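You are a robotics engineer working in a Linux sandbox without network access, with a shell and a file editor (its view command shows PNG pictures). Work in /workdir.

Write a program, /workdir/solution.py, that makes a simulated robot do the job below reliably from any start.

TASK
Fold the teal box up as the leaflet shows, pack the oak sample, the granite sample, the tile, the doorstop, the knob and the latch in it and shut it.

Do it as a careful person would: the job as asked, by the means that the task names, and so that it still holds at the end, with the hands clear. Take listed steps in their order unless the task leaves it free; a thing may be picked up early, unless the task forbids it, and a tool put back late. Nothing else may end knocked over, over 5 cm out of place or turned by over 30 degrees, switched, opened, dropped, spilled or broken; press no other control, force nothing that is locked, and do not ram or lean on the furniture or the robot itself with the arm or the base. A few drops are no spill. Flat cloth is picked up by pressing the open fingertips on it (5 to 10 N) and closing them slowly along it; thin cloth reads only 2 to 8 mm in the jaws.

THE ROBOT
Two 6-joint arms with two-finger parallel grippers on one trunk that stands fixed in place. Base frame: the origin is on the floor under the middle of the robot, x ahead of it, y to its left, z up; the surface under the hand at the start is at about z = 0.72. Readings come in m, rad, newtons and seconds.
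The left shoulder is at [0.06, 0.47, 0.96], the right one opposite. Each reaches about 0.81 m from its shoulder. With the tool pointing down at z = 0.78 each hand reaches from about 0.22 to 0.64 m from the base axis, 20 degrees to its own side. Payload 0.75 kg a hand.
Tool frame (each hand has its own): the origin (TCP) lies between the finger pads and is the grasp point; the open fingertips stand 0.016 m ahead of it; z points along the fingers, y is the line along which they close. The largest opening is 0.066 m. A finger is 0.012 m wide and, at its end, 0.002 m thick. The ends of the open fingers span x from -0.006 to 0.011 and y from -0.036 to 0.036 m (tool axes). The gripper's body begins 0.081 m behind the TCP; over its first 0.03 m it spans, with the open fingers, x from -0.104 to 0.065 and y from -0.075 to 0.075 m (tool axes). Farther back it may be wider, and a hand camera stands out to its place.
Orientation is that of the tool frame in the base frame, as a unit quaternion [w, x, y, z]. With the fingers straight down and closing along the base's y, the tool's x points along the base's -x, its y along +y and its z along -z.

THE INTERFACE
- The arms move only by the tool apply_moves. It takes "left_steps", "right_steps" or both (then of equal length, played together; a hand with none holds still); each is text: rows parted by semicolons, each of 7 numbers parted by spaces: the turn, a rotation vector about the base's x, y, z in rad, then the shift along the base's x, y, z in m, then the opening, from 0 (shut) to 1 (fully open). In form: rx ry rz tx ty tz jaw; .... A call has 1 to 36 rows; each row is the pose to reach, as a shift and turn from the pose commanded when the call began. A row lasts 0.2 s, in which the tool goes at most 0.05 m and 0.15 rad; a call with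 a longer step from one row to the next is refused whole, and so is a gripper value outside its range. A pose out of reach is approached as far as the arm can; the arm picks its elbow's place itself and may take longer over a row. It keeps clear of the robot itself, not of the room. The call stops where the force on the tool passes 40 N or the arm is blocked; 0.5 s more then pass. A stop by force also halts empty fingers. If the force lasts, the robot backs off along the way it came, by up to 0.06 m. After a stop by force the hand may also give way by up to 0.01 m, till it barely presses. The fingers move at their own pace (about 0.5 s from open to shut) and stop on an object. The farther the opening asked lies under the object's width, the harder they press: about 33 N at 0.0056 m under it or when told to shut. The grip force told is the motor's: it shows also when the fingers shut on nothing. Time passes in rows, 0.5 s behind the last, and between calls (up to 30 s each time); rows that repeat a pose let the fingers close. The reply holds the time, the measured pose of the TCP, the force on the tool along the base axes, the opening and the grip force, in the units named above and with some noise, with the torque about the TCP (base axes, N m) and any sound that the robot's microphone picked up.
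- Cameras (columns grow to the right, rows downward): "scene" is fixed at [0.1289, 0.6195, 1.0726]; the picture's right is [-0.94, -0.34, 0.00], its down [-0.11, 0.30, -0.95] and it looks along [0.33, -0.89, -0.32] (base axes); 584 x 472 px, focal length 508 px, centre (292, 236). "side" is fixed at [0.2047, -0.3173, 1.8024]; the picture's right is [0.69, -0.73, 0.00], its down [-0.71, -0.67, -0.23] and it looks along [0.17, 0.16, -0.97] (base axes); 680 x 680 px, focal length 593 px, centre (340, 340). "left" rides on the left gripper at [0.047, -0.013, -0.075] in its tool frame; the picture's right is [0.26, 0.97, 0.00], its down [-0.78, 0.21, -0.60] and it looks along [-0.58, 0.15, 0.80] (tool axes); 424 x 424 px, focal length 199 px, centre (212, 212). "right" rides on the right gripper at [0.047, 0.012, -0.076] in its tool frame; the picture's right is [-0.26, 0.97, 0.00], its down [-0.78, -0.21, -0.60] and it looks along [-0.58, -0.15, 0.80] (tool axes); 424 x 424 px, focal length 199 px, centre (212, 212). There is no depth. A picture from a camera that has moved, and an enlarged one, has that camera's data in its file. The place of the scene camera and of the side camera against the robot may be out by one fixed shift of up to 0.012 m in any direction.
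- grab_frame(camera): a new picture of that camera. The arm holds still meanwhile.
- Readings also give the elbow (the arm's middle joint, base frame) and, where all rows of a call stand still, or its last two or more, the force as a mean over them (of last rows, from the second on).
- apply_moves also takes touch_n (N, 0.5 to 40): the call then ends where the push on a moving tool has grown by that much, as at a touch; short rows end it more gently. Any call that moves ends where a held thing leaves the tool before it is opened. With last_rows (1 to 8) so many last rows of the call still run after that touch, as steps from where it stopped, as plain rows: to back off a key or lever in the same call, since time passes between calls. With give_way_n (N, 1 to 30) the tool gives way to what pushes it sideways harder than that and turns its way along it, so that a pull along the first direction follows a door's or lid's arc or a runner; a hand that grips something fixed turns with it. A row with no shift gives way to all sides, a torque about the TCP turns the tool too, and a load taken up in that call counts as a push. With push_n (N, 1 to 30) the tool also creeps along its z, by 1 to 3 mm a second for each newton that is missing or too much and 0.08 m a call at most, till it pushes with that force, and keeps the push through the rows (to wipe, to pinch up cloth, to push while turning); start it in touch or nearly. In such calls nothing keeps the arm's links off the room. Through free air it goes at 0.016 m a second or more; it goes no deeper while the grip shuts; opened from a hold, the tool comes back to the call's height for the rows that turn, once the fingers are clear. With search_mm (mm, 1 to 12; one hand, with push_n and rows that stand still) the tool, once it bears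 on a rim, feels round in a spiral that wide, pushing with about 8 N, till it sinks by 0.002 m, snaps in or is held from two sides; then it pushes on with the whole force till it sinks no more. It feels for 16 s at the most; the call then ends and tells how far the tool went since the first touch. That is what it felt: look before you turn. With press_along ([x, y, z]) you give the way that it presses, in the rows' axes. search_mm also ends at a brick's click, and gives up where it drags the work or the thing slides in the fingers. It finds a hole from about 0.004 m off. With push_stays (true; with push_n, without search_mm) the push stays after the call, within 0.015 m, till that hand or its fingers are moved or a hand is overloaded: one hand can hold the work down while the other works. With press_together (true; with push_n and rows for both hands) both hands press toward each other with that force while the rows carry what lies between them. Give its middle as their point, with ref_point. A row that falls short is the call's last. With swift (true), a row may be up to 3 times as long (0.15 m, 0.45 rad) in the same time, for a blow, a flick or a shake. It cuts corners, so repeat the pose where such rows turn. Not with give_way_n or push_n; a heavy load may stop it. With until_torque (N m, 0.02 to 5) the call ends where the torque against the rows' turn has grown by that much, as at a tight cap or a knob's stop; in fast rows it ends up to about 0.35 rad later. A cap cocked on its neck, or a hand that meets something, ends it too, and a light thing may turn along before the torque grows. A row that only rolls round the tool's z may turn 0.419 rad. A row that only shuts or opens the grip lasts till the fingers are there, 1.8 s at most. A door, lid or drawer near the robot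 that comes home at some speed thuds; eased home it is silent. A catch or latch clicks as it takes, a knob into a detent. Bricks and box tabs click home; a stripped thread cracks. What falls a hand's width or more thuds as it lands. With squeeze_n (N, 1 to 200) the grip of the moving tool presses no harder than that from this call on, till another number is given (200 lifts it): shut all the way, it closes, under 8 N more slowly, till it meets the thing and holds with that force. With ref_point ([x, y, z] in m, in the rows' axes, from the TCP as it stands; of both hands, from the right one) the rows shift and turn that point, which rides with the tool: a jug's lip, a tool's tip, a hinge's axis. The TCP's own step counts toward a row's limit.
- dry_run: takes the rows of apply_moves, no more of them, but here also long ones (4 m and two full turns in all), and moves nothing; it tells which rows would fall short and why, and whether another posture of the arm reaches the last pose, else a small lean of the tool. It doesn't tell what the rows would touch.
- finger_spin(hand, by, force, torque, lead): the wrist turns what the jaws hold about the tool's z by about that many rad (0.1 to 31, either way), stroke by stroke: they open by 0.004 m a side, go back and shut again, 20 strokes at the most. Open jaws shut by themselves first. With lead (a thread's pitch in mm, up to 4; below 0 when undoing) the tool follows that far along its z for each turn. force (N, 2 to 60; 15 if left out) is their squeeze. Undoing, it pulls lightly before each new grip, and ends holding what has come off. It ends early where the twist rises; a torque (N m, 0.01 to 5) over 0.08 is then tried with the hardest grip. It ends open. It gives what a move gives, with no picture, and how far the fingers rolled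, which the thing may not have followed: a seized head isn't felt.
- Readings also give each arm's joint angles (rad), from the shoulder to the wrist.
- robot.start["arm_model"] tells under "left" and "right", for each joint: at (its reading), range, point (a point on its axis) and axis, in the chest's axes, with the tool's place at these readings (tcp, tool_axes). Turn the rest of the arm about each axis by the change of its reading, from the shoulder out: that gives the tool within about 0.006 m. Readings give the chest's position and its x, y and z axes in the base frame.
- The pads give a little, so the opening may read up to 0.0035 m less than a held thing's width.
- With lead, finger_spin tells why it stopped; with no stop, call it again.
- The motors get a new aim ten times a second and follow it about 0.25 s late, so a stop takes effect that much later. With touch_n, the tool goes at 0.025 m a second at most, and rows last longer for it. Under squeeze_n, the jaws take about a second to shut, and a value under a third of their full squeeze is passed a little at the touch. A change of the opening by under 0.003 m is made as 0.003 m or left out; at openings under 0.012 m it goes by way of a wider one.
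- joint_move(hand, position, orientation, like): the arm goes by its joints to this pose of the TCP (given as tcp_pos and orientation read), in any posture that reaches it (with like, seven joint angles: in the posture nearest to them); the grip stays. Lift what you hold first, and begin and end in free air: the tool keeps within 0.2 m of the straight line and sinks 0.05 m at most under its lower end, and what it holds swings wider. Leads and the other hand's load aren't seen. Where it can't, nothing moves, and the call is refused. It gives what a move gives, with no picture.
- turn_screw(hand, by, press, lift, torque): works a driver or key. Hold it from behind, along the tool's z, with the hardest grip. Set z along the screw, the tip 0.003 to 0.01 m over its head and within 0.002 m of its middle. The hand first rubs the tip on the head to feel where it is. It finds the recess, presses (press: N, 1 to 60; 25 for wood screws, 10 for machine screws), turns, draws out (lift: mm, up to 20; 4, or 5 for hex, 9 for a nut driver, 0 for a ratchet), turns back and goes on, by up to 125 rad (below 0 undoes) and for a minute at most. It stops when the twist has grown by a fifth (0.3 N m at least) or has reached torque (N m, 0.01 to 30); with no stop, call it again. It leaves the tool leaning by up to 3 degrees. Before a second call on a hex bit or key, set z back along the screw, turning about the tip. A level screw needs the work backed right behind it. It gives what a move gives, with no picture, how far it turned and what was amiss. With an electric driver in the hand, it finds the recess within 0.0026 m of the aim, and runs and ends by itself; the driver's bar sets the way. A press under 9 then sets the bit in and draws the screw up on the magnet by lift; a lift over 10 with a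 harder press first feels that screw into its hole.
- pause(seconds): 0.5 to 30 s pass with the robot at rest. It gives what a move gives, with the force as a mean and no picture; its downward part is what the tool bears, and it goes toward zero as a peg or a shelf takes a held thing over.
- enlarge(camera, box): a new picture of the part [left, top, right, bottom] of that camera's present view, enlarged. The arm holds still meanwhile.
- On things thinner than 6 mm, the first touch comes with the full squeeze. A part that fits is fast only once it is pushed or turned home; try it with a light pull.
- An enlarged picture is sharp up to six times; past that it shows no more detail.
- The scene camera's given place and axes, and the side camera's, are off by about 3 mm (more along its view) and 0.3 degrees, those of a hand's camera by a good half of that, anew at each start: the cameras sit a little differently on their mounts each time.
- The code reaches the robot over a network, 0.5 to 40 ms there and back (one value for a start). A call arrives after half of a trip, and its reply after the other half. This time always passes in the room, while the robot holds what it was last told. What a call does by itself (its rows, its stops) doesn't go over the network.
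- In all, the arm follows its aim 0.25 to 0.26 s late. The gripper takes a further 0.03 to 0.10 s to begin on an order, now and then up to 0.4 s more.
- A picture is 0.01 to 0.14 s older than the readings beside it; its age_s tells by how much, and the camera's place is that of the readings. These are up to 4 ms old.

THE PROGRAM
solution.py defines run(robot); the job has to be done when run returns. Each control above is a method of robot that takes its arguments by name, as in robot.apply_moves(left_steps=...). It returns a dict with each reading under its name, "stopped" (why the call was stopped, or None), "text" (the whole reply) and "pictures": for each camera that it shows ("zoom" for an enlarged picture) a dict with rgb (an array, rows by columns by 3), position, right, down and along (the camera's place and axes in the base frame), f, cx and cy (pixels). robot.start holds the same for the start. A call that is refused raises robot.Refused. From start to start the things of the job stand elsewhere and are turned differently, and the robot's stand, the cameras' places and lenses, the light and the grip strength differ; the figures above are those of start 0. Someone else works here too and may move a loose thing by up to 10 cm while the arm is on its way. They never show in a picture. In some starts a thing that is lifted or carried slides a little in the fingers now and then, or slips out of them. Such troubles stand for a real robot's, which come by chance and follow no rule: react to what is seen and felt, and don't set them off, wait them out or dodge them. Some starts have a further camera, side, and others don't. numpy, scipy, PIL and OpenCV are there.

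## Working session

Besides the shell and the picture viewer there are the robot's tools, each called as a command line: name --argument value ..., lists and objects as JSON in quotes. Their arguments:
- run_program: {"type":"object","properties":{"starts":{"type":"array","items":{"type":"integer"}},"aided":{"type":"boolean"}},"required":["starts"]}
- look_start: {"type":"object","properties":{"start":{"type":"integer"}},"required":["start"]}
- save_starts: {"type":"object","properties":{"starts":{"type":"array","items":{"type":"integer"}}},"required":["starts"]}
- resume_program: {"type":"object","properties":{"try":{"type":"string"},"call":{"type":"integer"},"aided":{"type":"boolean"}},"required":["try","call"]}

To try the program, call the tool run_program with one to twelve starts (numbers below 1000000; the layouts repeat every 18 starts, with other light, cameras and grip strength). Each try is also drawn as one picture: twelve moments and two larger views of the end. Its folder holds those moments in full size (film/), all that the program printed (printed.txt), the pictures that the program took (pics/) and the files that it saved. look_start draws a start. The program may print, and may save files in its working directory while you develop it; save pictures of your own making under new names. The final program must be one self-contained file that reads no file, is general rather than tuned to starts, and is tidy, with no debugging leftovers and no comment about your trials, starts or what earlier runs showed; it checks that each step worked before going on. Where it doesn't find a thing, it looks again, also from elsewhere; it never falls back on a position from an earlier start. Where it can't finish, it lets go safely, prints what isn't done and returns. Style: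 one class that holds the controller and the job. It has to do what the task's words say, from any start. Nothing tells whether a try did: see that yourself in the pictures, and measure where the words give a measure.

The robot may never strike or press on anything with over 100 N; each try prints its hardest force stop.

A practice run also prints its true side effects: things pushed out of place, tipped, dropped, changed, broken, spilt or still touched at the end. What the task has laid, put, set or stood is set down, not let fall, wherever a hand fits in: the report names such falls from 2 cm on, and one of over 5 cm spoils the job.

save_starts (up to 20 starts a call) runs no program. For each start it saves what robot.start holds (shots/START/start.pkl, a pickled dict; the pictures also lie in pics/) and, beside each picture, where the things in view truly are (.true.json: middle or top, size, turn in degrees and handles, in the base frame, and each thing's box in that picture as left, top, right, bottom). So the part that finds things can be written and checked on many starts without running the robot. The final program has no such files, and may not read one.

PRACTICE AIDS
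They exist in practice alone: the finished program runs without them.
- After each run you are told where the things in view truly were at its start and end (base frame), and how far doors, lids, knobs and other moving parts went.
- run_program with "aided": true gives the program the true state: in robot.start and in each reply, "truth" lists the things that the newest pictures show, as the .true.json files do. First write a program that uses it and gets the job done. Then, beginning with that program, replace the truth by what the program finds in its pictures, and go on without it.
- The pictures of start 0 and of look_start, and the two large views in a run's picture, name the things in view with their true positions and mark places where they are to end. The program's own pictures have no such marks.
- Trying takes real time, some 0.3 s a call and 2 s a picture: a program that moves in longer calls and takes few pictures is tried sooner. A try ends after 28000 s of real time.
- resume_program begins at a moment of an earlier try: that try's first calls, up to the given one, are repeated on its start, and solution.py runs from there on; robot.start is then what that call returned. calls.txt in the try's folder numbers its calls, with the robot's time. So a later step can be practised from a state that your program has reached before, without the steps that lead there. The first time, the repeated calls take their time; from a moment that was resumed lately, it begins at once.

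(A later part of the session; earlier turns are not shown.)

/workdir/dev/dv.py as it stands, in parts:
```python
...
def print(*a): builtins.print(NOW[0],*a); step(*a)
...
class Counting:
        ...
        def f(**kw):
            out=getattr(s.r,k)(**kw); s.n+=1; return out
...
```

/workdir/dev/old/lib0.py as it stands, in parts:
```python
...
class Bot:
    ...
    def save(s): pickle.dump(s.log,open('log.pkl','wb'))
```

```bash
cd /workdir/dev; cat l.py; cat p.py
```

```text
    # ------------------------------------------------------------ looking
    def state(self):
        return np.r_[self.place, [self.bends[name] for name in NAMES], self.arms['left'].errors, self.arms['right'].errors]

    def adopt(self, state):
        self.place, self.bends = state[PLACE], dict(zip(NAMES, np.clip(state[BENDS], -10, 102)))
        if self.bends['front'] > 75:  # the front wall stays upright only when it is rolled in
            self.bends.update(LOCKED, **{'front ear+': 90.0, 'front ear-': 90.0})

    def view(self, hand, part=None):
        """A picture by a hand's camera, or an enlarged one of a part of its view."""
        reply = self.robot.grab_frame(camera=hand) if part is None else self.robot.enlarge(camera=hand, box=part)
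        view = make_view(self.read(reply)['pictures'][hand if part is None else 'zoom'], hand, self.arms[hand].q)
        set_camera(view, self.arms[hand].errors)
        return view

    def close_up(self, hand):
        """An enlarged picture of the part of a hand's view that holds the box."""
        arm = self.arms[hand]
        lens = SimpleNamespace(hand=hand, q=arm.q, **arm.lens)
        set_camera(lens, arm.errors)
        pixels = project(lens, apply(self.box, rim_points(self.bends)))
        size = min(arm.fingers.shape)
        half = np.clip(np.ptp(pixels, axis=0).max() / 2 + 25, 40, size / 2)
        middle = np.clip((pixels.min(0) + pixels.max(0)) / 2, half, size - half)
        return self.view(hand, [int(value) for value in (*middle - half, *middle + half)])

    def point_at(self, hand, tips, target, across, rolls=ROLLS):
        """Hold an open hand at `tips`, pointing at a target; its picture's width lies along the heading `across`."""
        along = (target - tips) / np.linalg.norm(target - tips)
        side = np.cross(turn('z', across)[:3, 0], along)
        side /= np.linalg.norm(side)
        frame = shift(*tips)
        frame[:3, :3] = np.c_[side, np.cross(along, side), along]
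        if self.room(hand, frame[None], rolls) < 3:
            return False
        distance, angle = gap(self.hand(hand), frame @ self.arms[hand].roll)
        if distance > 30 or angle > 6 or self.arms[hand].width < OPEN - 2:
            self.approach(hand, [frame], OPEN, BASE, rolls)
        return True

    def watch(self, hand, aside=0.0):
        """Hold a hand well away on its own side, looking at the box."""
        target = vec(*apply(self.box, vec(0, -40, 0))[:2], TABLE + 20)
        y = max(self.place[1] + 430, 180) if hand == 'left' else min(self.place[1] - 430, -400)
        for x in (340 + aside, 380, 420):
            if self.point_at(hand, vec(x, y, TABLE + 310), target, 0):
                return
        self.park(hand)

    def overlook(self, hand, target, aside=0.0):
        """Hold a hand high over a point of the table, or as near there as it gets."""
        out = target[:2] + (aside - 30, 0) - SHOULDER[hand][:2]
        for reach in (460, 420, 380, 340):
            tips = SHOULDER[hand][:2] + out * min(1, reach / np.linalg.norm(out))
            if self.point_at(hand, vec(max(tips[0], 270), tips[1], TABLE + 330), vec(*target[:2], TABLE), self.place[2] + 90):
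                return

    def survey(self, expected=None):
        """Look at the box with both hands, from elsewhere too if need be; the bends named may have changed so."""
        loose = expected or {}
        for aside, enough in ((0, 0.85), (90, 0.83), (-60, 0.76)):
            for hand in HANDS:
                self.rise(hand, max(self.height(), self.height(**loose)) + 45)
            self.watch('left', aside)
            self.overlook('right', apply(self.box, vec(0, -50, 0)), aside)
            found = make_out([self.view('right'), self.view('left') if aside else self.close_up('left')], self.state(), loose)
            if found.agreement > enough:
                return self.adopt(found.state)
        raise Stuck('the box is not to be made out')

    def place_from(self, hand):
        """The box's place as one hand sees it from afar."""
        return match([self.close_up(hand)], self.state(), ('lid',), (24, 24, 6)).state[PLACE]

    def check_box(self, hand, held=0.0):
        """The state as one hand sees it from just over the work, past a thing of radius `held` that it holds."""
        view, guess, tips = self.view(hand), self.state(), self.hand(hand)[:3, 3]
        size = 1.3 * held * view.f / np.linalg.norm(tips - view.camera[:3, 3])
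        cv2.circle(view.shows, project(view, tips).astype(int), int(size), 0, -1)
        spread = spreads((1.5, 1.5, 0.4), [name != 'floor' for name in NAMES], np.zeros(12))
        state = fit([view], guess, guess, spread, (8, 5, 3, 2, 2))[0]
        (fine, _), (rough, count) = (agreement([view], state_frames(state), slack) for slack in (3, 15))
        if max(fine, rough) < 0.65 and count > 15 and all(np.linalg.norm(tips - spot) > 12 for spot in self.doubts):
            self.doubts.append(tips)  # a view that has misled once is not heeded again
            raise Slip('the box is not where it was')
        return state

    def glance(self, hand):
        self.adopt(self.check_box(hand))

    def spot(self, hand, name):
        """Find a thing again in one hand's view; its turn is given nearest to the one known."""
        known, view = self.things[name], prepare(self.view(hand), self.arms[hand].fingers)
        found = find_things([view], [name], self.table, known[:2] - 62, known[:2] + 62)
        if name not in found:
            raise Slip('the %s is not where it was' % name)
        place, kind = found[name], KINDS[name]
        while abs(place[2] - known[2]) > 90:
            place[:2] += 2 * kind.hold * turn('z', place[2])[:2, 0]
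            place[2] -= np.copysign(180, place[2] - known[2])
        if kind.round:
            place[2] = known[2]
        self.things[name] = place
        return place

    def calibrate(self, hand):
        """Learn an arm's errors from pictures of the flat blank, taken in many postures."""
        arm, views = self.arms[hand], []
        side = 1 if hand == 'left' else -1
        outline = apply(self.box, rim_points(self.bends))
        for i, (x, y, height, lean_x, lean_y) in enumerate(CALIBRATION_SPOTS):
            tips = vec(x, side * y, TABLE + height)
            ahead = tips + height * vec(lean_x, -side * lean_y, -1)
            target = outline[np.linalg.norm(outline - ahead, axis=1).argmin()].copy()
            target[2] = min(target[2], tips[2] - 0.7 * np.linalg.norm((target - tips)[:2]))
            if self.point_at(hand, tips, target, 90 * (i % 2), ROLLS[i // 2 % 2:][:1]) \
                    or self.point_at(hand, tips, target, 90 * (i % 2)):
                views.append(self.view(hand))
        grey = usual_grey(views)
        arm.lens, arm.fingers = dict(mount=views[0].mount, f=views[0].f, centre=views[0].centre), finger_mask(grey)
        return [prepare(view, arm.fingers) for view in views], mount_shift(views[0], grey)

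    def get_ready(self):
        """Find the blank, learn the arms' errors on it, and find the leaflet, the table and the things."""
        self.park('left')
        self.find_blank()
        prior = np.r_[self.place, np.zeros(len(self.state()) - 3)]
        spread, views = spreads((50, 50, 20), 0, UNKNOWN_ARM), []
        for hand in ('right', 'left'):
            more, (mount, misfit) = self.calibrate(hand)
            self.park(hand)
            if misfit < 0.7 and np.abs(mount).max() < 12:
                prior[ERRORS[hand]][6:9], spread[ERRORS[hand]][6:9] = mount, 0.6
            views += more
            state, offsets = fit(views, self.state(), prior, spread, (40, 30, 20, 12, 8, 5, 3, 2, 2))
            self.place = state[PLACE]
            for name, arm in self.arms.items():
                arm.errors = state[ERRORS[name]]
                arm.offset = arm.errors[:6]
            if agreement(more, state_frames(state))[0] < 0.85:
                raise Stuck('the %s hand does not make out the blank' % hand)
        self.leaflet = on_table(find_leaflet([view for view in views if view.hand == 'right'])[0])
        self.look_for_things(views)

    def find_blank(self):
        for y in (-250, -50, -450):
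            self.point_at('right', vec(340, min(y, -150), TABLE + 340), vec(400, y, TABLE), 90)
            view = self.view('right')
            self.place = search_place([view], self.bends, vec(400, y + 50, 0), (200, 300, 80), (25, 25, 8))
            state = fit([view], self.state(), self.state(), spreads((100, 100, 30), 0, UNKNOWN_ARM), (25, 15, 8, 5, 3))[0]
            share, count = agreement([view], state_frames(state))
            if share > 0.85 and count > 80:
                self.place, self.arms['right'].errors = state[PLACE], state[ERRORS['right']]
                return
        raise Stuck('the blank is not to be seen')

    def look_for_things(self, earlier=()):
        """Look the tray and the table over, and again from elsewhere, till every thing has been found."""
        x, y, _ = self.place
        views, tray = [], [(('right', x - 40, y), ('right', x + 60, y))] * int(self.locked)
        for spots in (*tray, *SEARCH_SPOTS):
            for hand, *target in spots:
                self.park(HANDS[hand == 'left'])
                self.overlook(hand, vec(*target))
                views.append(prepare(self.view(hand), self.arms[hand].fingers))
            if earlier:
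                self.table = table_map([*earlier, *views])
            found = find_things([*earlier, *views], LOOKS, self.table, vec(150, min(y - 130, -450)), vec(800, 520))
            if len(found) == len(KINDS):
                break
        for name, place in found.items():
            self.note_place(name, place)
        missing = [name for name in KINDS if name not in found and name not in self.packed]
        if missing:
            raise Stuck('not to be seen: ' + ', '.join(missing))

    # ------------------------------------------------------------ packing
    def thing_places(self):
        """Places of all the things, packed or not, in the base frame."""
        return {**self.things, **{name: self.from_box(spot) for name, spot in self.packed.items()}}

    def from_box(self, spots):
        spots = np.asarray(spots, float)
        return np.concatenate([apply(self.box, spots * (1, 1, 0))[..., :2], spots[..., 2:] + self.place[2]], -1)

    def note_place(self, name, place):
        """Keep a thing's place: in the box's frame if it lies packed, else in the base frame."""
        spot = vec(*apply(inverse(self.box), vec(*place[:2], TABLE))[:2], place[2] - self.place[2])
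        self.things.pop(name, None)
        self.packed.pop(name, None)
        if self.locked and stowed(name, spot):
            self.packed[name] = spot
        else:
            self.things[name] = place

    def lying(self, place):
        """Frame of a thing that lies on the table, or on the tray's floor."""
        return on_table(place) @ shift(z=CARD * self.in_tray(place))

    def obstacles(self, but):
        """Points along the edges of the box and round the tops of the other things."""
        points = [apply(self.box, rim_points(self.bends, 6))]
        for name, place in self.thing_places().items():
            if name != but:
                kind = KINDS[name]
                points += [apply(on_table(place), along_outline(kind.outline * size, 6, kind.height)) for size in (1, 0.4)]
        return np.concatenate(points)

    @staticmethod
    def hover(grips):
        """From where the hand's camera has in view what is to be gripped."""
        frames = grips @ shift(z=-HOVER / 2)
        frames[..., 2, 3] = grips[..., 2, 3] + HOVER
        return frames

    def usable(self, hand, grips, width, points):
        """Margins of grips that are come to from above."""
        rooms = self.room(hand, np.stack([shift(z=HOVER) @ grips, self.hover(grips), grips], 1), ROLLS[:1])
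        for i in np.flatnonzero(rooms > 0):
            rooms[i] = min(rooms[i], 2 * hand_gap(grips[i], width, points) + 6)
        return rooms

    def plan_move(self, name, goals, costs=0.0):
        """The best hand and grip to take a thing to one of these places, where it has to lie free."""
        kind, points = KINDS[name], self.obstacles(name)
        local = np.abs(apply(inverse(on_table(goals)), points)[..., :2])
        apart = np.linalg.norm(local, axis=-1) - kind.radius if kind.round else (local - kind.outline.max(0)).max(-1)
        free = apart.min(1) > 3
        goals, costs = goals[free], (costs - np.minimum(apart.min(1), 12))[free]
        best, plan = -np.inf, None
        for hand, roll, (about, width, skews) in itertools.product(HANDS, ROLLS, kind.grips) if len(goals) else ():
            grips = [shift(kind.hold, 0, 7.5 + lean / 20 if kind.domed else 11.5) @ turn('z', about) @ shift(-depth)
                     @ turn('y', lean) @ DOWN @ shift(z=6) @ roll for lean, depth in zip(LEANS, DEPTHS)]
            askew = shift(kind.hold) @ turn('z', skews) @ shift(-kind.hold)
            starts = self.lying(self.things[name]) @ askew
            takes = np.array([self.usable(hand, starts @ grip, min(width + 24, OPEN), points) for grip in grips])
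            takes = np.where(takes > 4, np.minimum(takes, 16), -np.inf) - LEANS[:, None] / 3 \
                - (not kind.round) * np.abs(skews) / 2 - 14 * (about % 180 > 0)
            if takes.max() + 16 - costs.min() <= best:
                continue
            puts = np.array([self.usable(hand, on_table(goals) @ shift(z=CARD) @ grip, width + 6, points) for grip in grips])
            puts = np.where(puts > 4, np.minimum(puts, 16), -np.inf) - costs
            tilts = np.abs(LEANS[:, None] - LEANS)
            scores = takes.max(1)[:, None] + puts.max(1) - np.where(tilts > 20, np.inf, tilts / 2)
            if scores.max() > best:
                best, (i, j) = scores.max(), np.unravel_index(scores.argmax(), scores.shape)
                k = takes[i].argmax()
                plan = SimpleNamespace(name=name, hand=hand, width=width, skew=skews[k], take=askew[k] @ grips[i],
                                       put=grips[j], goal=goals[puts[j].argmax()], score=best)
        return plan

    def plan_packing(self, name):
        """A move to one of the thing's own slots, or, where that keeps failing, to any free spot of the tray."""
        yaws = range(0, 360, 30) if KINDS[name].round else (90, -90)
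        plan = self.plan_move(name, self.from_box([(x, y, yaw) for x, y in KINDS[name].slots for yaw in yaws]))
        if plan is None and self.attempt > 1:
            spots = grid_of(range(-60, 61, 12), range(-72, 61, 12), (0, 90, 180, -90))
            plan = self.plan_move(name, self.from_box(spots[stowed(name, spots)]))
        return plan

    def plan_fetch(self, name, route=None):
        """A move to a free spot of the table, clear of a route of the box, where the left hand can take the thing upright."""
        spots = grid_of(range(280, 561, 40), range(80, 401, 40), range(0, 360, 45))
        far = np.linalg.norm(spots[:, :2] - SHOULDER['left'][:2], axis=1)
        good = (within(self.table, spots) > 45) & (far < 540) & (self.clearance(on_table(spots)[:, :3, 3]) > 80)
        good &= self.gaps_to(self.place[None] if route is None else route, spots[:, :2]).min(0) > KINDS[name].radius + 25
        costs = far / 50 - np.minimum(within(self.table, spots), 140) / 10
        return self.plan_move(name, spots[good], costs[good]) if good.any() else None

    def clear_way(self, route):
        """Set aside the things that lie on a route of the box."""
        for name in sorted(self.things, key=lambda name: -self.things[name][1]):
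            for _ in range(3):
                in_way = self.gaps_to(route, self.things[name][None, :2]).min() < KINDS[name].radius + 9
                if plan := in_way and self.plan_fetch(name, route):
                    self.move_thing(plan)

    def move_thing(self, plan):
        """Look at a thing from just over it, take it, and set it down at the plan's goal."""
        name, hand, arm = plan.name, plan.hand, self.arms[plan.hand]
        self.park(HANDS[hand == 'left'])
        up, planned = shift(z=HOVER), self.things[name]
        take = self.lying(planned) @ plan.take
        self.approach(hand, [self.hover(take), take], OPEN, BASE, ROLLS[:1])
        self.handling = True
        place = self.spot(hand, name)
        take, put = self.lying(place) @ plan.take, self.lying(plan.goal) @ plan.put
        if np.abs((place - planned) * (1, 1, 0.7)).max() > 12 or self.room(hand, take[None], ROLLS[:1]) < 0:
            self.handling = False
            return  # where it is seen to lie now, it needs another plan
        arm.jaw = min(plan.width + 22 + abs(plan.skew) / 2, OPEN)
        self.move(hand, shift(z=30) @ take, settle=True, frame=BASE)
        if KINDS[name].domed:  # only its foot can be held, with the fingertips on the table
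            self.move(hand, shift(z=7) @ take, step=15, settle=True, frame=BASE)
            self.move(hand, take, push=4, frame=BASE)
        else:
            self.move(hand, take, step=15, settle=True, frame=BASE)
        self.grip(hand, 12, plan.width + 3, squeeze=KINDS[name].squeeze)
        try:
            self.move(hand, up @ take, step=7, push=0, frame=BASE)
            self.carry(hand, put)
            if self.in_tray(plan.goal):
                self.check_box(hand, KINDS[name].radius)
            self.move(hand, shift(z=25) @ put, step=15, settle=True, frame=BASE)
            self.move(hand, put, step=8, push=3, frame=BASE)
            if arm.width < 10:
                raise Slip('the %s has slipped out' % name)
        except Slip:
            if arm.width > 10:
                self.put_back(hand, take)
            raise
        self.jaws(hand, arm.width + 9)
        self.note_place(name, plan.goal)
        self.move(hand, up @ put, step=20, push=0, frame=BASE)
        self.handling = False

    def carry(self, hand, grip):
        self.travel(hand, self.choose_posture(hand, np.array([shift(z=HOVER) @ grip, grip]), ROLLS[:1])[1])

    def put_back(self, hand, take):
        self.rise(hand, HOVER)
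        self.carry(hand, take)
        self.move(hand, take, step=12, push=3, frame=BASE)

    def pack(self):
        """Pack one thing; where none can be, bring the tray or a thing to where it can."""
        def best(planner):
            return max(filter(None, map(planner, self.things)), key=lambda plan: plan.score, default=None)

        slots = [facing(shift(x, y, CARD) @ turn('z', 90), 70, 8) @ turn('z', 90) for x in (-48, 48) for y in (-54, 50)]
        plan = best(self.plan_packing)
        if plan is None or plan.score < 32:
            self.make_room([('left', [shift(z=HOVER) @ slot, slot]) for slot in slots], clearing=plan is None)
            plan = best(self.plan_packing) or best(self.plan_fetch)
        if plan is None:  # the box may stand in the way
            self.make_room([], clearing=False, berth=60.0)
            plan = best(self.plan_packing) or best(self.plan_fetch)
        if plan is None:
            raise Slip('no hand can take the ' + ' or the '.join(self.things))
        self.move_thing(plan)
```

```bash
cd /workdir/dev; cat s.py; cat ../runs/077_start70/steps.txt | cut -c1-260 | head -30
```

```text
    # ------------------------------------------------------------ shutting
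    def bend_flap(self, path, back):
        """Bend a flap of the lid far over, hold it there, and let it come back along a second path."""
        self.make_room([('right', path())])
        frames = self.take_hold(path, 34)
        self.grip('right', 1.5, 9)
        self.move('right', frames[2:], twist=7)
        self.wait(25)
        self.move('right', back, twist=7)
        self.jaws('right', 26)
        self.move('right', back[-1] @ shift(z=-45))

    @staticmethod
    def wing_grip(wing, back, angle, lid=-2.0):
        """The hand comes along a wing's hinge from the lid's end; toward the end it turns, to keep off the lid."""
        hinge = crease(wing, {'back': back, 'lid': lid})
        way = -np.sign(PANELS[wing].hinge[1, 1])
        return facing(hinge, angle, 33, way * 57) @ turn('y', -way * (87 - angle / 11))

    def wing_path(self, wing):
        rest = self.bends[wing]
        first = self.wing_grip(wing, self.bends['back'], rest, self.bends['lid'])
        first[:3, :3] = self.wing_grip(wing, 28, rest)[:3, :3]
        return [first @ shift(z=-50), first] + [self.wing_grip(wing, 35, angle) for angle in sweep(rest, 168)]

    def bend_wing(self, wing):
        back = [self.wing_grip(wing, 35, angle) for angle in sweep(150, 95)] + [self.wing_grip(wing, 22, 95)]
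        self.make_room([('right', path) for path in (*map(self.wing_path, WINGS), self.tuck_path())])
        self.bend_flap(lambda: self.wing_path(wing), back)

    def tuck_path(self):
        rest = max(self.bends['tuck'], 15)
        first, hinge = facing(crease('tuck', self.bends), rest, 20), crease('tuck', {'back': 24})
        return [first @ shift(z=-50), first] + [facing(hinge, angle, 20) for angle in sweep(rest, 126)]

    def bend_tuck(self):
        self.bend_flap(self.tuck_path, [facing(crease('tuck', {'back': 24}), angle, 20) for angle in sweep(120, 75)])

    @staticmethod
    def on_lid(back, lid, out, angle, off, width=0.0):
        """The hand points from `angle`, with a fingertip `off` the lid's outer face and `out` from its hinge."""
        tip = crease('lid', {'back': back}) @ turn('y', -lid) @ shift(out, 0, -CARD / 2 - off)
        return facing(shift(0, tip[1, 3], tip[2, 3]) @ turn('z', -90), angle, 0, off=-width / 2)

    def fork_path(self, lid):
        return [self.on_lid(90, max(lid + more, least), out, max(lid + more, least) + lean, off, FORK)
                for more, least, out, lean, off in FORKING]

    def tuck_in(self, path):
        """One finger draws the tuck flap in behind the front wall, while the other presses the lid shut."""
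        for part in (path[:1], path[1:-2], path[-2], path[-1]):
            self.move('right', part, step=10, twist=4)
            if (self.hand('right') - self.aim('right'))[2, 3] > 12:
                raise Slip('a flap of the lid has caught on a wall')
        self.move('right', path[-1], push=6)
        self.move('right', shift(y=5) @ path[-1], step=2)
        self.wait(15)
        self.move('right', shift(z=80) @ path[-1], push=0)

    def spread_side(self, side):
        """Lean a side wall outward, to make way for a wing."""
        rooms = {key: self.room('right', self.box @ [handle @ shift(z=-50), handle])
                 for key, handle in self.handles().items() if key[0] == side}
        if rooms and max(rooms.values()) > 0:
            with self.holding_side(max(rooms, key=rooms.get), ()):
                self.wait(1)

    def swing_lid(self):
        """Push the back wall up and the lid over, so that its wings slide down inside the side walls, and shut it."""
        swing, fork = [self.on_lid(*key, 2) for key in SWINGING], self.fork_path(66)[1:]
        for side in SIDES if self.attempt else ():
            self.spread_side(side)
        self.make_room([('right', swing + fork)])
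        self.look_for_things()
        if self.things:
            raise Slip('the lid would not clear the ' + ' and the '.join(self.things))
        self.watch('left')
        self.approach('right', swing + fork, 0)
        before = self.place_from('left')
        if np.linalg.norm((before - self.place)[:2]) > 14:
            raise Slip('the box is not where it was')
        self.move('right', swing[1:-2], step=15, twist=5)
        self.bends.update(back=90, lid=50)
        pushed = np.linalg.norm((self.place_from('left') - before)[:2])
        if pushed + gap(self.hand('right'), self.aim('right'))[0] > 16:
            self.move('right', swing[-4:-7:-1], step=15, twist=5)
            self.bends.update(back=35, lid=15)
            raise Slip('a wing has caught on a side wall')
        self.move('right', swing[-2:], step=15, twist=5)
        self.arms['right'].jaw = FORK
        self.move('right', self.on_lid(90, 66, 182, 66, 1, FORK), step=10)
        self.tuck_in(fork)

    def press_lid(self):
        """Shut a lid that stands ajar."""
        self.approach('right', self.fork_path(min(self.bends['lid'], 70)), FORK)
        self.glance('right')
        self.tuck_in(self.fork_path(min(self.bends['lid'], 70))[1:])

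    # ------------------------------------------------------------ the job
    def next_step(self):
        """What is to be done next, with what, and the bends that it should leave; none once the box is shut."""
        bends = self.bends
        if bends['back'] > 70 and bends['lid'] > 52:
            shut = bends['back'] + bends['lid'] > 177 and bends['tuck'] > 40
            return None if shut else (self.press_lid, (), SHUT)
        flat = [ear for ear in EARS if bends[PANELS[ear].parent] < 70]
        if flat:
            ear = max(flat, key=lambda name: bends[name] + bends[PANELS[name].parent])
            side = PANELS[ear].parent
            if bends[side] > RAISED:
                return self.stand_side, (side,), {side: 82, ear: bends[ear]}
            if bends[ear] > TIPPED:
                return self.raise_side, (ear,), {side: 24, ear: bends[ear]}
            ear = self.handiest_ear(flat)
            return self.tip_ear, (ear,), {ear: 23}
        if bends['front'] < 75:
            return self.front_step()
        if not self.locked:
            return self.lock_front, (), LOCKED
        if bends['back'] + 0.8 * bends['lid'] < 7:
            return self.start_back, (), {'back': 15, 'lid': -2}
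        if self.things:
            return self.pack, (), None
        for wing in WINGS:
            if bends[wing] < 85 - 2 * self.tries['bend wing', (wing,), len(KINDS)] and bends['tuck'] < 40:
                return self.bend_wing, (wing,), {wing: 85, 'back': 21, 'lid': -3, 'tuck': min(bends['tuck'], 74) - 5}
        if bends['tuck'] < 55:
            return self.bend_tuck, (), {'tuck': 74, 'back': 21, 'lid': -3}
        return self.swing_lid, (), SHUT

    def front_step(self):
        bends = self.bends
        if bends['rim'] + bends['inner'] > 35 and bends['front'] > 20:
            return self.roll_in, (), LOCKED
        if bends['front'] > 33:
            return self.curl_rim, (), {'front': 43, 'rim': 52}
        if bends['front'] > RAISED:
            return self.raise_front, (), {'front': 47, 'rim': 0, 'front ear+': 88, 'front ear-': 88}
        for mark in '-+':
            ears = tuple(ear for ear in EARS if ear[-1] == mark and bends[ear] < 75)
            if ears:
                return self.turn_ears, ears, {'side' + mark: 82, **dict.fromkeys(ears, 89)}
        return self.start_front, (), {'front': 25, 'front ear-': 88, 'side-': 82}

    def perform(self, action, arguments, bends):
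        """Do one step and look at what came of it."""
        try:
            action(*arguments)
            if bends or not self.things:
                self.survey(bends)
            return
        except (Slip, self.robot.Refused) as trouble:
            print('%s did not work: %s' % (action.__name__.replace('_', ' '), trouble))
        for _ in range(3):
            with contextlib.suppress(Slip, self.robot.Refused):
                self.let_go()
                self.survey(bends)
                if self.handling or action == self.pack:
                    self.look_for_things()
                    self.handling = False
                return
        raise Stuck('the hands do not get to where they can see the box')

    def work(self):
        try:
            self.get_ready()
            while step := self.next_step():
                task = step[0].__name__.replace('_', ' '), step[1], len(self.packed)
                self.attempt = self.tries[task]
                self.tries[task] += 1
                if self.attempt >= MOST_TRIES:
                    raise Stuck('%s keeps failing' % task[0])
                self.perform(*step)
            print('The box is folded, packed and shut.')
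        except (Stuck, Slip, self.robot.Refused) as trouble:
            left = [name for name in KINDS if name not in self.packed]
            print('Not done (%s): the box is %s; not packed: %s.' % (
                trouble, 'not shut' if self.locked else 'neither folded up nor shut', ', '.join(left) or 'nothing'))
            self.let_go()
        for hand in HANDS:
            with contextlib.suppress(Slip, self.robot.Refused):
                self.park(hand)
42 ready [394 -307 6] err[-2.0 -0.9 -0.6] leaflet[638 -267]  things knob[0 -3] latc[2 -4 -0] tile[0 -3 0] gran[3 -6 -0] door[-1 0] oak [2 -3 2]
42 tip_ear be- w60.6 | be- 21
60 raise_side be- w42.4 >[450 -560 32] (79 err[-4 -3 -0]  a[0.97 0.97]) | s- 27
79 stand_side s- w13.9 (96 err[-4 -4 0]  a[0.98 0.98]) | s- 82 be- 0
96 tip_ear fe+ w57.0 (115 err[-4 -3 -0]  a[0.97 0.97]) | fe+ 22
115 raise_side fe+ w42.3 >[430 -580 24] (142 err[-90 109 -105] s+ -2/22 a[0.00 0.00 0.06 0.09 0.08 0.01 0.01 0.07 0.09 0.09 0.00 0.00 0.05 0.06 0.01]) | front -5 fe+ 18 s+ 22
Not done (the box is not to be made out): the box is neither folded up nor shut; not packed: oak sample, granite sample, tile, doorstop, knob, latch.
END calls 144 t 321 cpu 42 {} front -2 back -0 lid 0 tuck 0 w+ 0 w- 0
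```

```bash
cd /workdir/dev; ./fl 077_start70 "115 raise" "ZZZ" 220 | head -70; ls ../runs/077_start70 ../runs/077_start70/film; sed -n 113,145p ../runs/077_start70/calls.txt | cut -c1-200
```

```text
== 115 raise_side fe+
118 glance by[1.2 1.6 0.1] err[-3.0 -1.7 -0.3] 
122 r move w60.0 e[-2 3 -1] F[1 0 0] box[3 0 0 0] 
123 r jaws 0 w42.3 e[-5 4 -2] F[-3 2 3] box[-1 -1 1 0] fe+ 20
124 r move w42.3 e[-2 -1 1] F[6 -2 -3] box[-25 -16 -6 1] 
125 r move w42.3 e[-3 -1 0] F[1 -1 2] box[2 -8 1 1] 
126 r move w42.3 e[0 2 1] F[2 -1 2] box[2 -5 2 1] fe+ 15 s+ 55
127 r wait w42.3 e[-1 2 0] F[1 -1 3] box[1 -5 2 1] 
128 r move w42.3 e[0 1 2] F[-1 0 -2] box[0 -4 1 1] s+ 28
129 r jaws 49 w49.3 e[0 1 2] F[-1 0 -2] box[-1 -5 1 1] 
130 r move w58.3 e[-2 0 -0] F[5 -1 -4] box[-24 -9 4 7] front -2 s+ 26
142 survey at[430 -580 24] by[0 0 0] err[-90.0 109.0 -105.0] agree[0.00 0.00 0.06 0.09 0.08 0.01 0.01 0.07 0.09 0.09 0.00 0.00 0.05 0.06 0.01] front -0/-5 fe+ 23/18 s+ -2/22
115 raise_side fe+ w42.3 >[430 -580 24] (142 err[-90 109 -105] s+ -2/22 a[0.00 0.00 0.06 0.09 0.08 0.01 0.01 0.07 0.09 0.09 0.00 0.00 0.05 0.06 0.01]) | front -5 fe+ 18 s+ 22
Not done (the box is not to be made out): the box is neither folded up nor shut; not packed: oak sample, granite sample, tile, doorstop, knob, latch.
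END calls 144 t 321 cpu 42 {} front -2 back -0 lid 0 tuck 0 w+ 0 w- 0
../runs/077_start70:
calls.txt
film
film.png
full.txt
log.pkl
pics
printed.txt
solution.py
state_115.txt
state_42.txt
state_60.txt
state_79.txt
state_96.txt
steps.txt

../runs/077_start70/film:
00_0s.png
01_22s.png
02_45s.png
03_61s.png
04_84s.png
05_103s.png
06_125s.png
07_153s.png
08_202s.png
09_231s.png
10_273s.png
11_321s.png
113 244.8 s apply_moves
114 244.8 s grab_frame
115 244.9 s enlarge
116 251.2 s apply_moves
117 252.3 s apply_moves
118 252.4 s grab_frame
119 253.9 s apply_moves
120 254.7 s apply_moves
121 255.4 s apply_moves
122 256.2 s apply_moves
123 257.5 s apply_moves
124 258.8 s apply_moves
125 259.6 s apply_moves
126 264.7 s apply_moves
127 270.2 s pause
128 272.8 s apply_moves
129 273.7 s apply_moves
130 275.5 s apply_moves
131 276.4 s apply_moves
132 280.8 s apply_moves
133 280.8 s grab_frame
134 280.8 s enlarge
135 291.8 s apply_moves
136 293.4 s apply_moves
137 293.5 s grab_frame
138 293.5 s grab_frame
139 303.0 s apply_moves
140 305.1 s apply_moves
141 305.1 s grab_frame
142 305.2 s grab_frame
143 318.0 s apply_moves
144 320.6 s apply_moves
```

```bash
cd /workdir/dev; cat dv.py
```

```text
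import pickle,base64,zlib,time,traceback,builtins
np.set_printoptions(precision=1, suppress=True, linewidth=200)
TN={'front wall':'front','wall top':'rim','inner wall':'inner','back wall':'back','lid':'lid','lid flap':'tuck'}
for a_,m_ in(('left','+'),('right','-')): TN.update({a_+' side':'side'+m_,a_+' front ear':'front ear'+m_,a_+' back ear':'back ear'+m_,a_+' lid wing':'wing'+m_})
def short(n): return n.replace('front e','fe').replace('back e','be').replace('ar','').replace('side','s').replace('wing','w')
def S(a,k=0): return ' '.join(('%.'+str(k)+'f')%x for x in np.ravel(a)).replace('-0 ','0 ')
FULL=open('full.txt','w')
def log(*a): builtins.print(*a,file=FULL,flush=True)
STEPS=open('steps.txt','w')
def step(*a): builtins.print(*a,file=STEPS,flush=True); log(*a)
def print(*a): builtins.print(NOW[0],*a); step(*a)
NOW=[0]
class Counting:
    def __init__(s,r,n): s.r=r; s.n=n; s.start=r.start; s.Refused=r.Refused
    def __getattr__(s,k):
        def f(**kw):
            out=getattr(s.r,k)(**kw); s.n+=1; return out
        return f
class Dev(BoxPacker):
    tb=None; rec=[]; stop_at=None; line=''
    def read(s,r):
        super().read(r)
        if s.tb is None: s.tb={}; s.shown={}; s.tbox=None; s.tt={}
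        for t in r.get('truth',[]) or []:
            t['t']=r.get('t')
            if 'now' in t: s.tb[TN[t['name'][9:]]]=t['now']
            elif t['name']=='teal box': s.tbox=t
            elif t['name'] in KINDS: s.tt[t['name']]=t
        for l in r.get('text','').split('\n'):
            if l.startswith('heard'): log('   !',l[:100]); s.line+=' <'+l[7:30]+'>'
        if r.get('stopped'): log('   STOP',r['stopped'])
        if 'out of reach' in r.get('text',''): log('   REACH',[l[:200] for l in r['text'].split('\n') if 'reach' in l],{h:S(a.q,2)+' want '+S(a.want,2) for h,a in s.arms.items()})
        s.t=r.get('t',0); s.F={h:r.get(h+'_force',(0,0,0)) for h in HANDS}
        return r
    def tplace(s): t=s.tbox; return vec(t['centre'][0]*1e3,t['centre'][1]*1e3,t['yaw']%360-180) if t else s.place
    def tthing(s,n): t=s.tt[n]; return vec(t['centre'][0]*1e3,t['centre'][1]*1e3,t.get('yaw',0))
    def changed(s):
        ch={short(n):v for n,v in s.tb.items() if abs(v-s.shown.get(n,0))>1.5}; s.shown.update({n:v for n,v in s.tb.items() if short(n) in ch})
        out=' '.join('%s %.0f'%x for x in ch.items())
        for n in s.packed:
            if n in s.tt and s.tt[n].get('t')==s.tbox.get('t'):
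                p=apply(inverse(on_table(s.tplace())),vec(*s.tthing(n)[:2],0))[:2]
                if np.linalg.norm(p-s.shown.get(n,0))>3: s.shown[n]=p; out+=' %s(%s)'%(n[:4],S(p))
        return out
    def wrong(s,k=4): return ' '.join('%s %.0f/%.0f'%(short(n),s.bends[n],v) for n,v in s.tb.items() if abs(v-s.bends[n])>k)
    def note(s,text,hand):
        a=s.arms[hand]; B=inverse(s.box); e=(B@s.hand(hand)-B@s.aim(hand))[:3,3]; d=B[:3,:3]@np.r_[(s.tplace()-s.place)[:2],0]
        log(f"    {s.robot.n} {hand[0]} {text} w{a.width:.1f} e[{S(e)}] F[{S(B[:3,:3]@s.F[hand])}] box[{S([d[0],d[1],s.tplace()[2]-s.place[2],s.tbox['tilt'] if s.tbox else 0])}]",s.changed())
    def move(s,hand,*a,**k):
        try: super().move(hand,*a,**k)
        finally: s.note('move',hand)
    def jaws(s,hand,width,*a,**k):
        if k.get('squeeze',99)<7: w=super().jaws(hand,width,*a,**k); s.note('jaws %d soft'%width,hand); return w
        w=super().jaws(hand,width,*a,**k); s.note('jaws %d'%width,hand)
        if width==0: s.line+=' w%.1f'%w
        return w
    def wait(s,t): super().wait(t); s.note('wait','right')
    def view(s,hand,part=None):
        v=super().view(hand,part); s.rec.append(dict(n=s.robot.n,hand=hand,q=v.q,zoom=part is not None,state=s.state(),tb=dict(s.tb),tplace=s.tplace(),tt={n:s.tthing(n) for n in s.tt},by=traceback.extract_stack()[-2].name)); return v
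    def glance(s,hand):
        p=s.place.copy()
        try: super().glance(hand)
        finally: log('   %d glance by[%s] err[%s]'%(s.robot.n,S(s.place-p,1),S(s.place-s.tplace(),1)),s.wrong(2.5))
    def spot(s,hand,name):
        p=s.things[name].copy(); r=super().spot(hand,name)
        e=r-s.tthing(name) if name in s.tt else r*0; e[2]=(e[2]+90)%180-90
        log('   %d spot %s by[%s] err[%s]'%(s.robot.n,name,S(r-p,1),S(e,1))); s.line+=' %s:%s[%s]'%(name[:4],hand[0],S(e[:2 if KINDS[name].round else 3])); return r
    def survey(s,expected=None):
        p=s.place.copy(); MATCH.clear(); s.rec.append(dict(survey=expected,state=s.state()))
        try: super().survey(expected)
        finally:
            e=s.place-s.tplace(); log('   %d survey at[%s] by[%s] err[%s] agree[%s]'%(s.robot.n,S(s.place),S(s.place-p),S(e,1),S(MATCH,2)),s.wrong(2.5))
            if np.abs(e).max()>3 or s.wrong(7) or len(MATCH)>2: s.line+=' (%d err[%s] %s a[%s])'%(s.robot.n,S(e),s.wrong(7),S(MATCH,2))
    def place_from(s,hand):
        p=super().place_from(hand); log('   place_from',S(p-s.place,1),S(p-s.tplace(),1)); return p
    def slide(s,p):
        super().slide(p); s.line+=' >[%s]'%S(s.place)
    def look_for_things(s,*a):
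        try: return super().look_for_things(*a)
        finally:
            out=[]
            for n,p in s.thing_places().items():
                e=p-s.tthing(n) if n in s.tt else p*0; e[2]=(e[2]+90)%180-90; out.append('%s[%s]'%(n[:4],S(e[:2 if KINDS[n].round else 3])))
            s.line+=' things '+' '.join(out)
    def get_ready(s):
        if STATE:
            s.__dict__.update(pickle.loads(zlib.decompress(base64.b64decode(STATE)))); s.robot.n=s.calls; s.rec=[]
            if 'FRESH' in STOP:
                s.tb=None; s.read(s.robot.start)
                for h in HANDS: s.lose_track(h); s.arms[h].jaw=s.arms[h].width
                s.survey({n:s.bends[n] for n in WINGS+('tuck','back','lid')}); print('fresh',s.place,s.wrong(0))
            return
        super().get_ready()
        step(s.robot.n,'ready [%s] err[%s] leaflet[%s]'%(S(s.place),S(s.place-s.tplace(),1),S(s.leaflet[:2,3])),s.line)
    def perform(s,action,args,bends):
        s.calls=NOW[0]=s.robot.n; s.line=''; before=dict(s.tb or s.bends); est=dict(s.bends)
        keep={k:v for k,v in s.__dict__.items() if k not in('robot','rec')}
        open('state_%d.txt'%s.calls,'wb').write(base64.b64encode(zlib.compress(pickle.dumps(keep))))
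        name=action.__name__+' '+','.join(map(short,args))
        if s.stop_at and action.__name__ in s.stop_at: raise SystemExit
        log('==',s.calls,name)
        try: super().perform(action,args,bends)
        finally:
            now=s.tb or s.bends
            step(s.calls,name+s.line,'|',' '.join('%s %.0f'%(short(n),v) for n,v in now.items() if abs(v-before.get(n,0))>3))
MATCH=[]; match0=match
def match(*a):
    r=match0(*a); MATCH.append(r.agreement); return r
def run(robot):
    b=Dev(Counting(robot,0)); b.stop_at=STOP
    try: b.work()
    except SystemExit: pass
    finally:
        pickle.dump(dict(rec=b.rec,fingers={h:getattr(a,'fingers',None) for h,a in b.arms.items()}),open('log.pkl','wb'))
        print('END calls',b.robot.n,'t %.0f cpu %.0f'%(b.t,time.process_time()),{n[:4]:S(apply(inverse(on_table(b.tplace())),vec(*b.tthing(n)[:2],b.tt[n]['centre'][2]*1e3))) for n in b.tt if n in b.packed},' '.join('%s %.0f'%(short(n),b.tb.get(n,0)) for n in('front','back','lid','tuck','wing+','wing-')))
```

View /workdir/runs/077_start70/film.png

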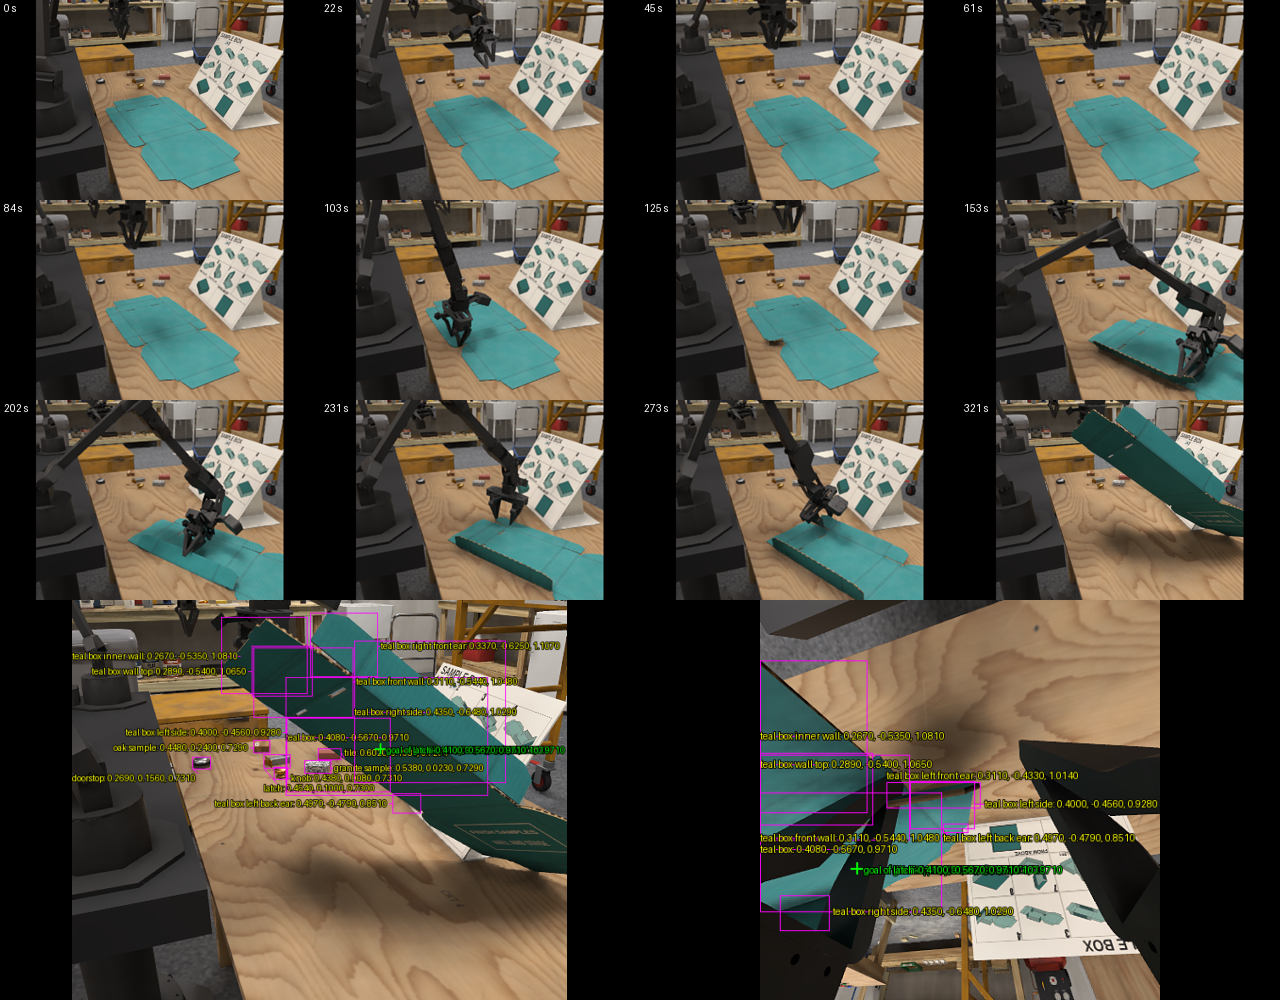

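```bash
cd /workdir/dev; grep -h -A14 "raise_side" ../runs/07[5-7]*/full.txt | grep -A1 "jaws 49" | grep -v "^--" | cut -c1-110 | sed 's/^ *//' | head -90
```

```text
72 r jaws 49 w49.4 e[3 0 1] F[-1 -3 4] box[-2 -6 0 0] s+ 25
73 r move w58.4 e[0 0 0] F[4 6 -3] box[-26 -10 3 7] front -2 fe+ 14
71 r jaws 49 w49.5 e[1 1 0] F[0 0 -2] box[-1 0 0 0] 
72 r move w58.3 e[1 1 -0] F[3 1 -2] box[-1 0 0 0] 
139 r jaws 49 w49.5 e[1 -1 1] F[1 -4 -4] box[-2 1 -1 0] 
140 r move w58.3 e[0 -1 1] F[0 0 -3] box[-1 0 -1 0] 
76 r jaws 49 w49.4 e[1 -1 0] F[4 4 -4] box[-12 -9 -1 0] 
77 r move w58.4 e[-1 -2 1] F[0 1 -3] box[-11 -9 -1 0] 
128 r jaws 49 w49.4 e[1 -1 0] F[-3 -2 2] box[-11 -12 0 0] 
129 r move w58.4 e[-1 0 0] F[4 4 -2] box[-12 -13 0 0] 
76 r jaws 49 w49.4 e[2 0 1] F[-3 -3 2] box[3 -6 1 0] 
77 r move w58.5 e[0 0 -0] F[3 4 -3] box[2 -6 1 0] 
143 r jaws 49 w49.4 e[-2 2 1] F[2 -4 -2] box[-1 0 0 0] 
144 r move w58.5 e[2 1 -1] F[0 0 -4] box[1 -1 0 0] 
78 r jaws 49 w49.7 e[2 1 1] F[4 2 -1] box[6 1 0 0] 
79 r move w58.3 e[1 0 -0] F[1 0 -3] box[7 1 0 0] 
130 r jaws 49 w49.3 e[0 1 0] F[-1 0 -3] box[-1 1 1 0] 
131 r move w58.3 e[0 -1 -1] F[3 1 -3] box[-1 1 1 0] 
74 r jaws 49 w49.4 e[-1 -1 0] F[-3 -4 2] box[0 -3 0 0] 
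75 r move w58.5 e[1 1 0] F[3 4 -4] box[-1 -4 1 0] 
129 r jaws 49 w49.4 e[1 -1 1] F[3 4 -3] box[-3 -4 -1 0] 
130 r move w58.5 e[1 0 0] F[0 0 -3] box[-3 -4 -1 0] 
75 r jaws 49 w49.4 e[1 1 1] F[4 3 -4] box[2 0 0 0] 
76 r move w58.4 e[-2 0 -1] F[0 0 -3] box[2 0 0 0] 
145 r jaws 49 w49.4 e[2 2 1] F[0 1 -2] box[1 0 0 0] 
146 r move w58.4 e[-2 -1 0] F[3 0 -3] box[1 0 0 0] 
73 r jaws 49 w49.3 e[-1 0 -1] F[4 -3 -3] box[4 -10 0 0] 
74 r move w58.3 e[0 0 -0] F[0 0 -2] box[5 -10 0 0] 
128 r jaws 49 w49.3 e[2 0 2] F[0 0 -1] box[5 -10 0 0] 
129 r move w58.3 e[-1 0 -1] F[4 -2 -4] box[5 -10 0 0] 
77 r jaws 49 w49.5 e[2 0 -0] F[0 -1 -2] box[5 -2 0 0] 
78 r move w58.5 e[1 -2 -1] F[0 -1 -4] box[5 -2 -1 0] 
146 r jaws 49 w49.5 e[-1 0 1] F[1 0 -2] box[-3 -4 0 0] 
147 r move w58.5 e[0 0 1] F[3 2 -4] box[-3 -4 0 0] 
74 r jaws 49 w49.3 e[1 3 2] F[1 1 -3] box[-5 -8 -1 0] 
75 r move w58.3 e[-2 2 -1] F[2 4 -3] box[-5 -8 -1 0] 
143 r jaws 49 w49.3 e[0 0 0] F[5 3 -4] box[-10 -7 -1 0] 
144 r move w58.3 e[1 0 0] F[-1 0 -4] box[-9 -7 -1 0] 
75 r jaws 49 w49.2 e[0 -1 -0] F[4 -5 -3] box[5 2 1 0] 
76 r move w58.4 e[0 1 -1] F[-1 0 -3] box[6 2 1 0] 
126 r jaws 49 w49.2 e[1 -1 1] F[0 0 -1] box[6 -1 0 0] 
127 r move w58.4 e[0 0 -0] F[4 -1 -3] box[6 -1 0 0] 
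73 r jaws 49 w49.5 e[1 1 1] F[-1 0 -2] box[-2 4 -1 0] 
74 r move w58.5 e[0 1 -1] F[3 -3 -4] box[-4 4 -2 0] be+ 21
75 r jaws 49 w49.4 e[3 3 1] F[0 2 -2] box[9 1 -1 0] 
76 r move w58.5 e[0 2 1] F[3 3 -3] box[9 1 -1 0] 
131 r jaws 49 w49.4 e[-1 1 1] F[5 4 -4] box[6 -3 0 0] 
132 r move w58.5 e[2 2 2] F[0 0 -3] box[7 -4 -1 0] 
75 r jaws 49 w49.4 e[1 3 3] F[-1 1 -2] box[4 4 1 0] 
76 r move w58.5 e[-1 -2 -1] F[2 7 -3] box[4 4 1 0] 
143 r jaws 49 w49.4 e[1 0 0] F[5 4 -3] box[5 2 0 0] 
144 r move w58.5 e[0 0 1] F[0 0 -3] box[6 2 0 0] 
72 r jaws 49 w49.3 e[1 1 0] F[0 0 -3] box[-2 0 1 0] 
73 r move w58.5 e[-3 0 -1] F[3 4 -3] box[-2 0 1 0] 
143 r jaws 49 w49.3 e[1 1 1] F[4 1 -4] box[0 2 1 0] 
144 r move w58.5 e[0 -1 2] F[-1 -1 -4] box[0 2 1 0] 
73 r jaws 49 w49.4 e[0 -1 0] F[1 0 -0] box[-3 -1 0 0] 
74 r move w58.3 e[0 0 0] F[0 0 -4] box[-2 -1 0 0] 
143 r jaws 49 w49.4 e[0 1 1] F[0 0 -3] box[-4 -1 1 0] 
144 r move w58.3 e[0 -1 -1] F[4 0 -5] box[-4 -1 0 0] 
73 r jaws 49 w49.3 e[1 1 2] F[3 -4 -3] box[4 1 0 0] 
74 r move w58.3 e[0 1 3] F[0 -1 -3] box[4 1 0 0] 
129 r jaws 49 w49.3 e[0 1 2] F[-1 0 -2] box[-1 -5 1 1] 
130 r move w58.3 e[-2 0 -0] F[5 -1 -4] box[-24 -9 4 7] front -2 s+ 26
```

```bash
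cd /workdir/runs/077_start70; ls pics | tail -12; python3 - <<'E'
from PIL import Image
import glob
fs=sorted(glob.glob('pics/*.png'))
sel=[f for f in fs if int(f.split('/')[1][:3])>=118][:7]
print(sel)
ims=[Image.open(f).convert('RGB').resize((500,500)) for f in sel]
W=Image.new('RGB',(2000,1000))
for i,m in enumerate(ims): W.paste(m,(i%4*500,i//4*500))
W.paste(Image.open('film/10_273s.png').convert('RGB').resize((500,500)),(1500,500))
W.save('/tmp/a.png')
E
grep -B8 -A3 "box\[-26 -10 3 7\]" ../07*/full.txt | cut -c1-150 | sed 's/^.*full.txt//'
```

```text
161_right.json
161_right.png
162_zoom.json
162_zoom.png
166_right.json
166_right.png
167_left.json
167_left.png
170_right.json
170_right.png
171_left.json
171_left.png
['pics/118_right.png', 'pics/119_zoom.png', 'pics/123_right.png', 'pics/140_right.png', 'pics/141_zoom.png', 'pics/144_right.png', 'pics/161_right.png']
-    65 r move w60.0 e[-1 0 1] F[-5 -5 2] box[-1 -3 -1 0] 
-    66 r jaws 0 w42.4 e[0 1 -1] F[-3 -2 2] box[-1 -2 -1 0] 
-    67 r move w42.4 e[-1 -2 -1] F[-6 -6 0] box[12 -6 -5 0] 
-    68 r move w42.4 e[1 -1 -1] F[-6 -7 2] box[-1 -4 0 0] 
-    69 r move w42.4 e[0 -1 -1] F[0 1 3] box[-4 -4 -1 0] fe+ 17 s+ 56
-    70 r wait w42.4 e[0 -1 -1] F[1 2 5] box[-4 -4 -1 0] 
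-    71 r move w42.4 e[0 0 -1] F[-4 -4 2] box[-2 -6 0 0] s+ 28
-    72 r jaws 49 w49.4 e[3 0 1] F[-1 -3 4] box[-2 -6 0 0] s+ 25
:    73 r move w58.4 e[0 0 0] F[4 6 -3] box[-26 -10 3 7] front -2 fe+ 14
-   77 survey at[363 -306 -24] by[-27 -6 -8] err[-0.7 2.1 0.2] agree[0.94 0.94] 
-61 raise_side fe+ w42.4 >[390 -300 -16] | s+ 23
-== 77 stand_side s+
```

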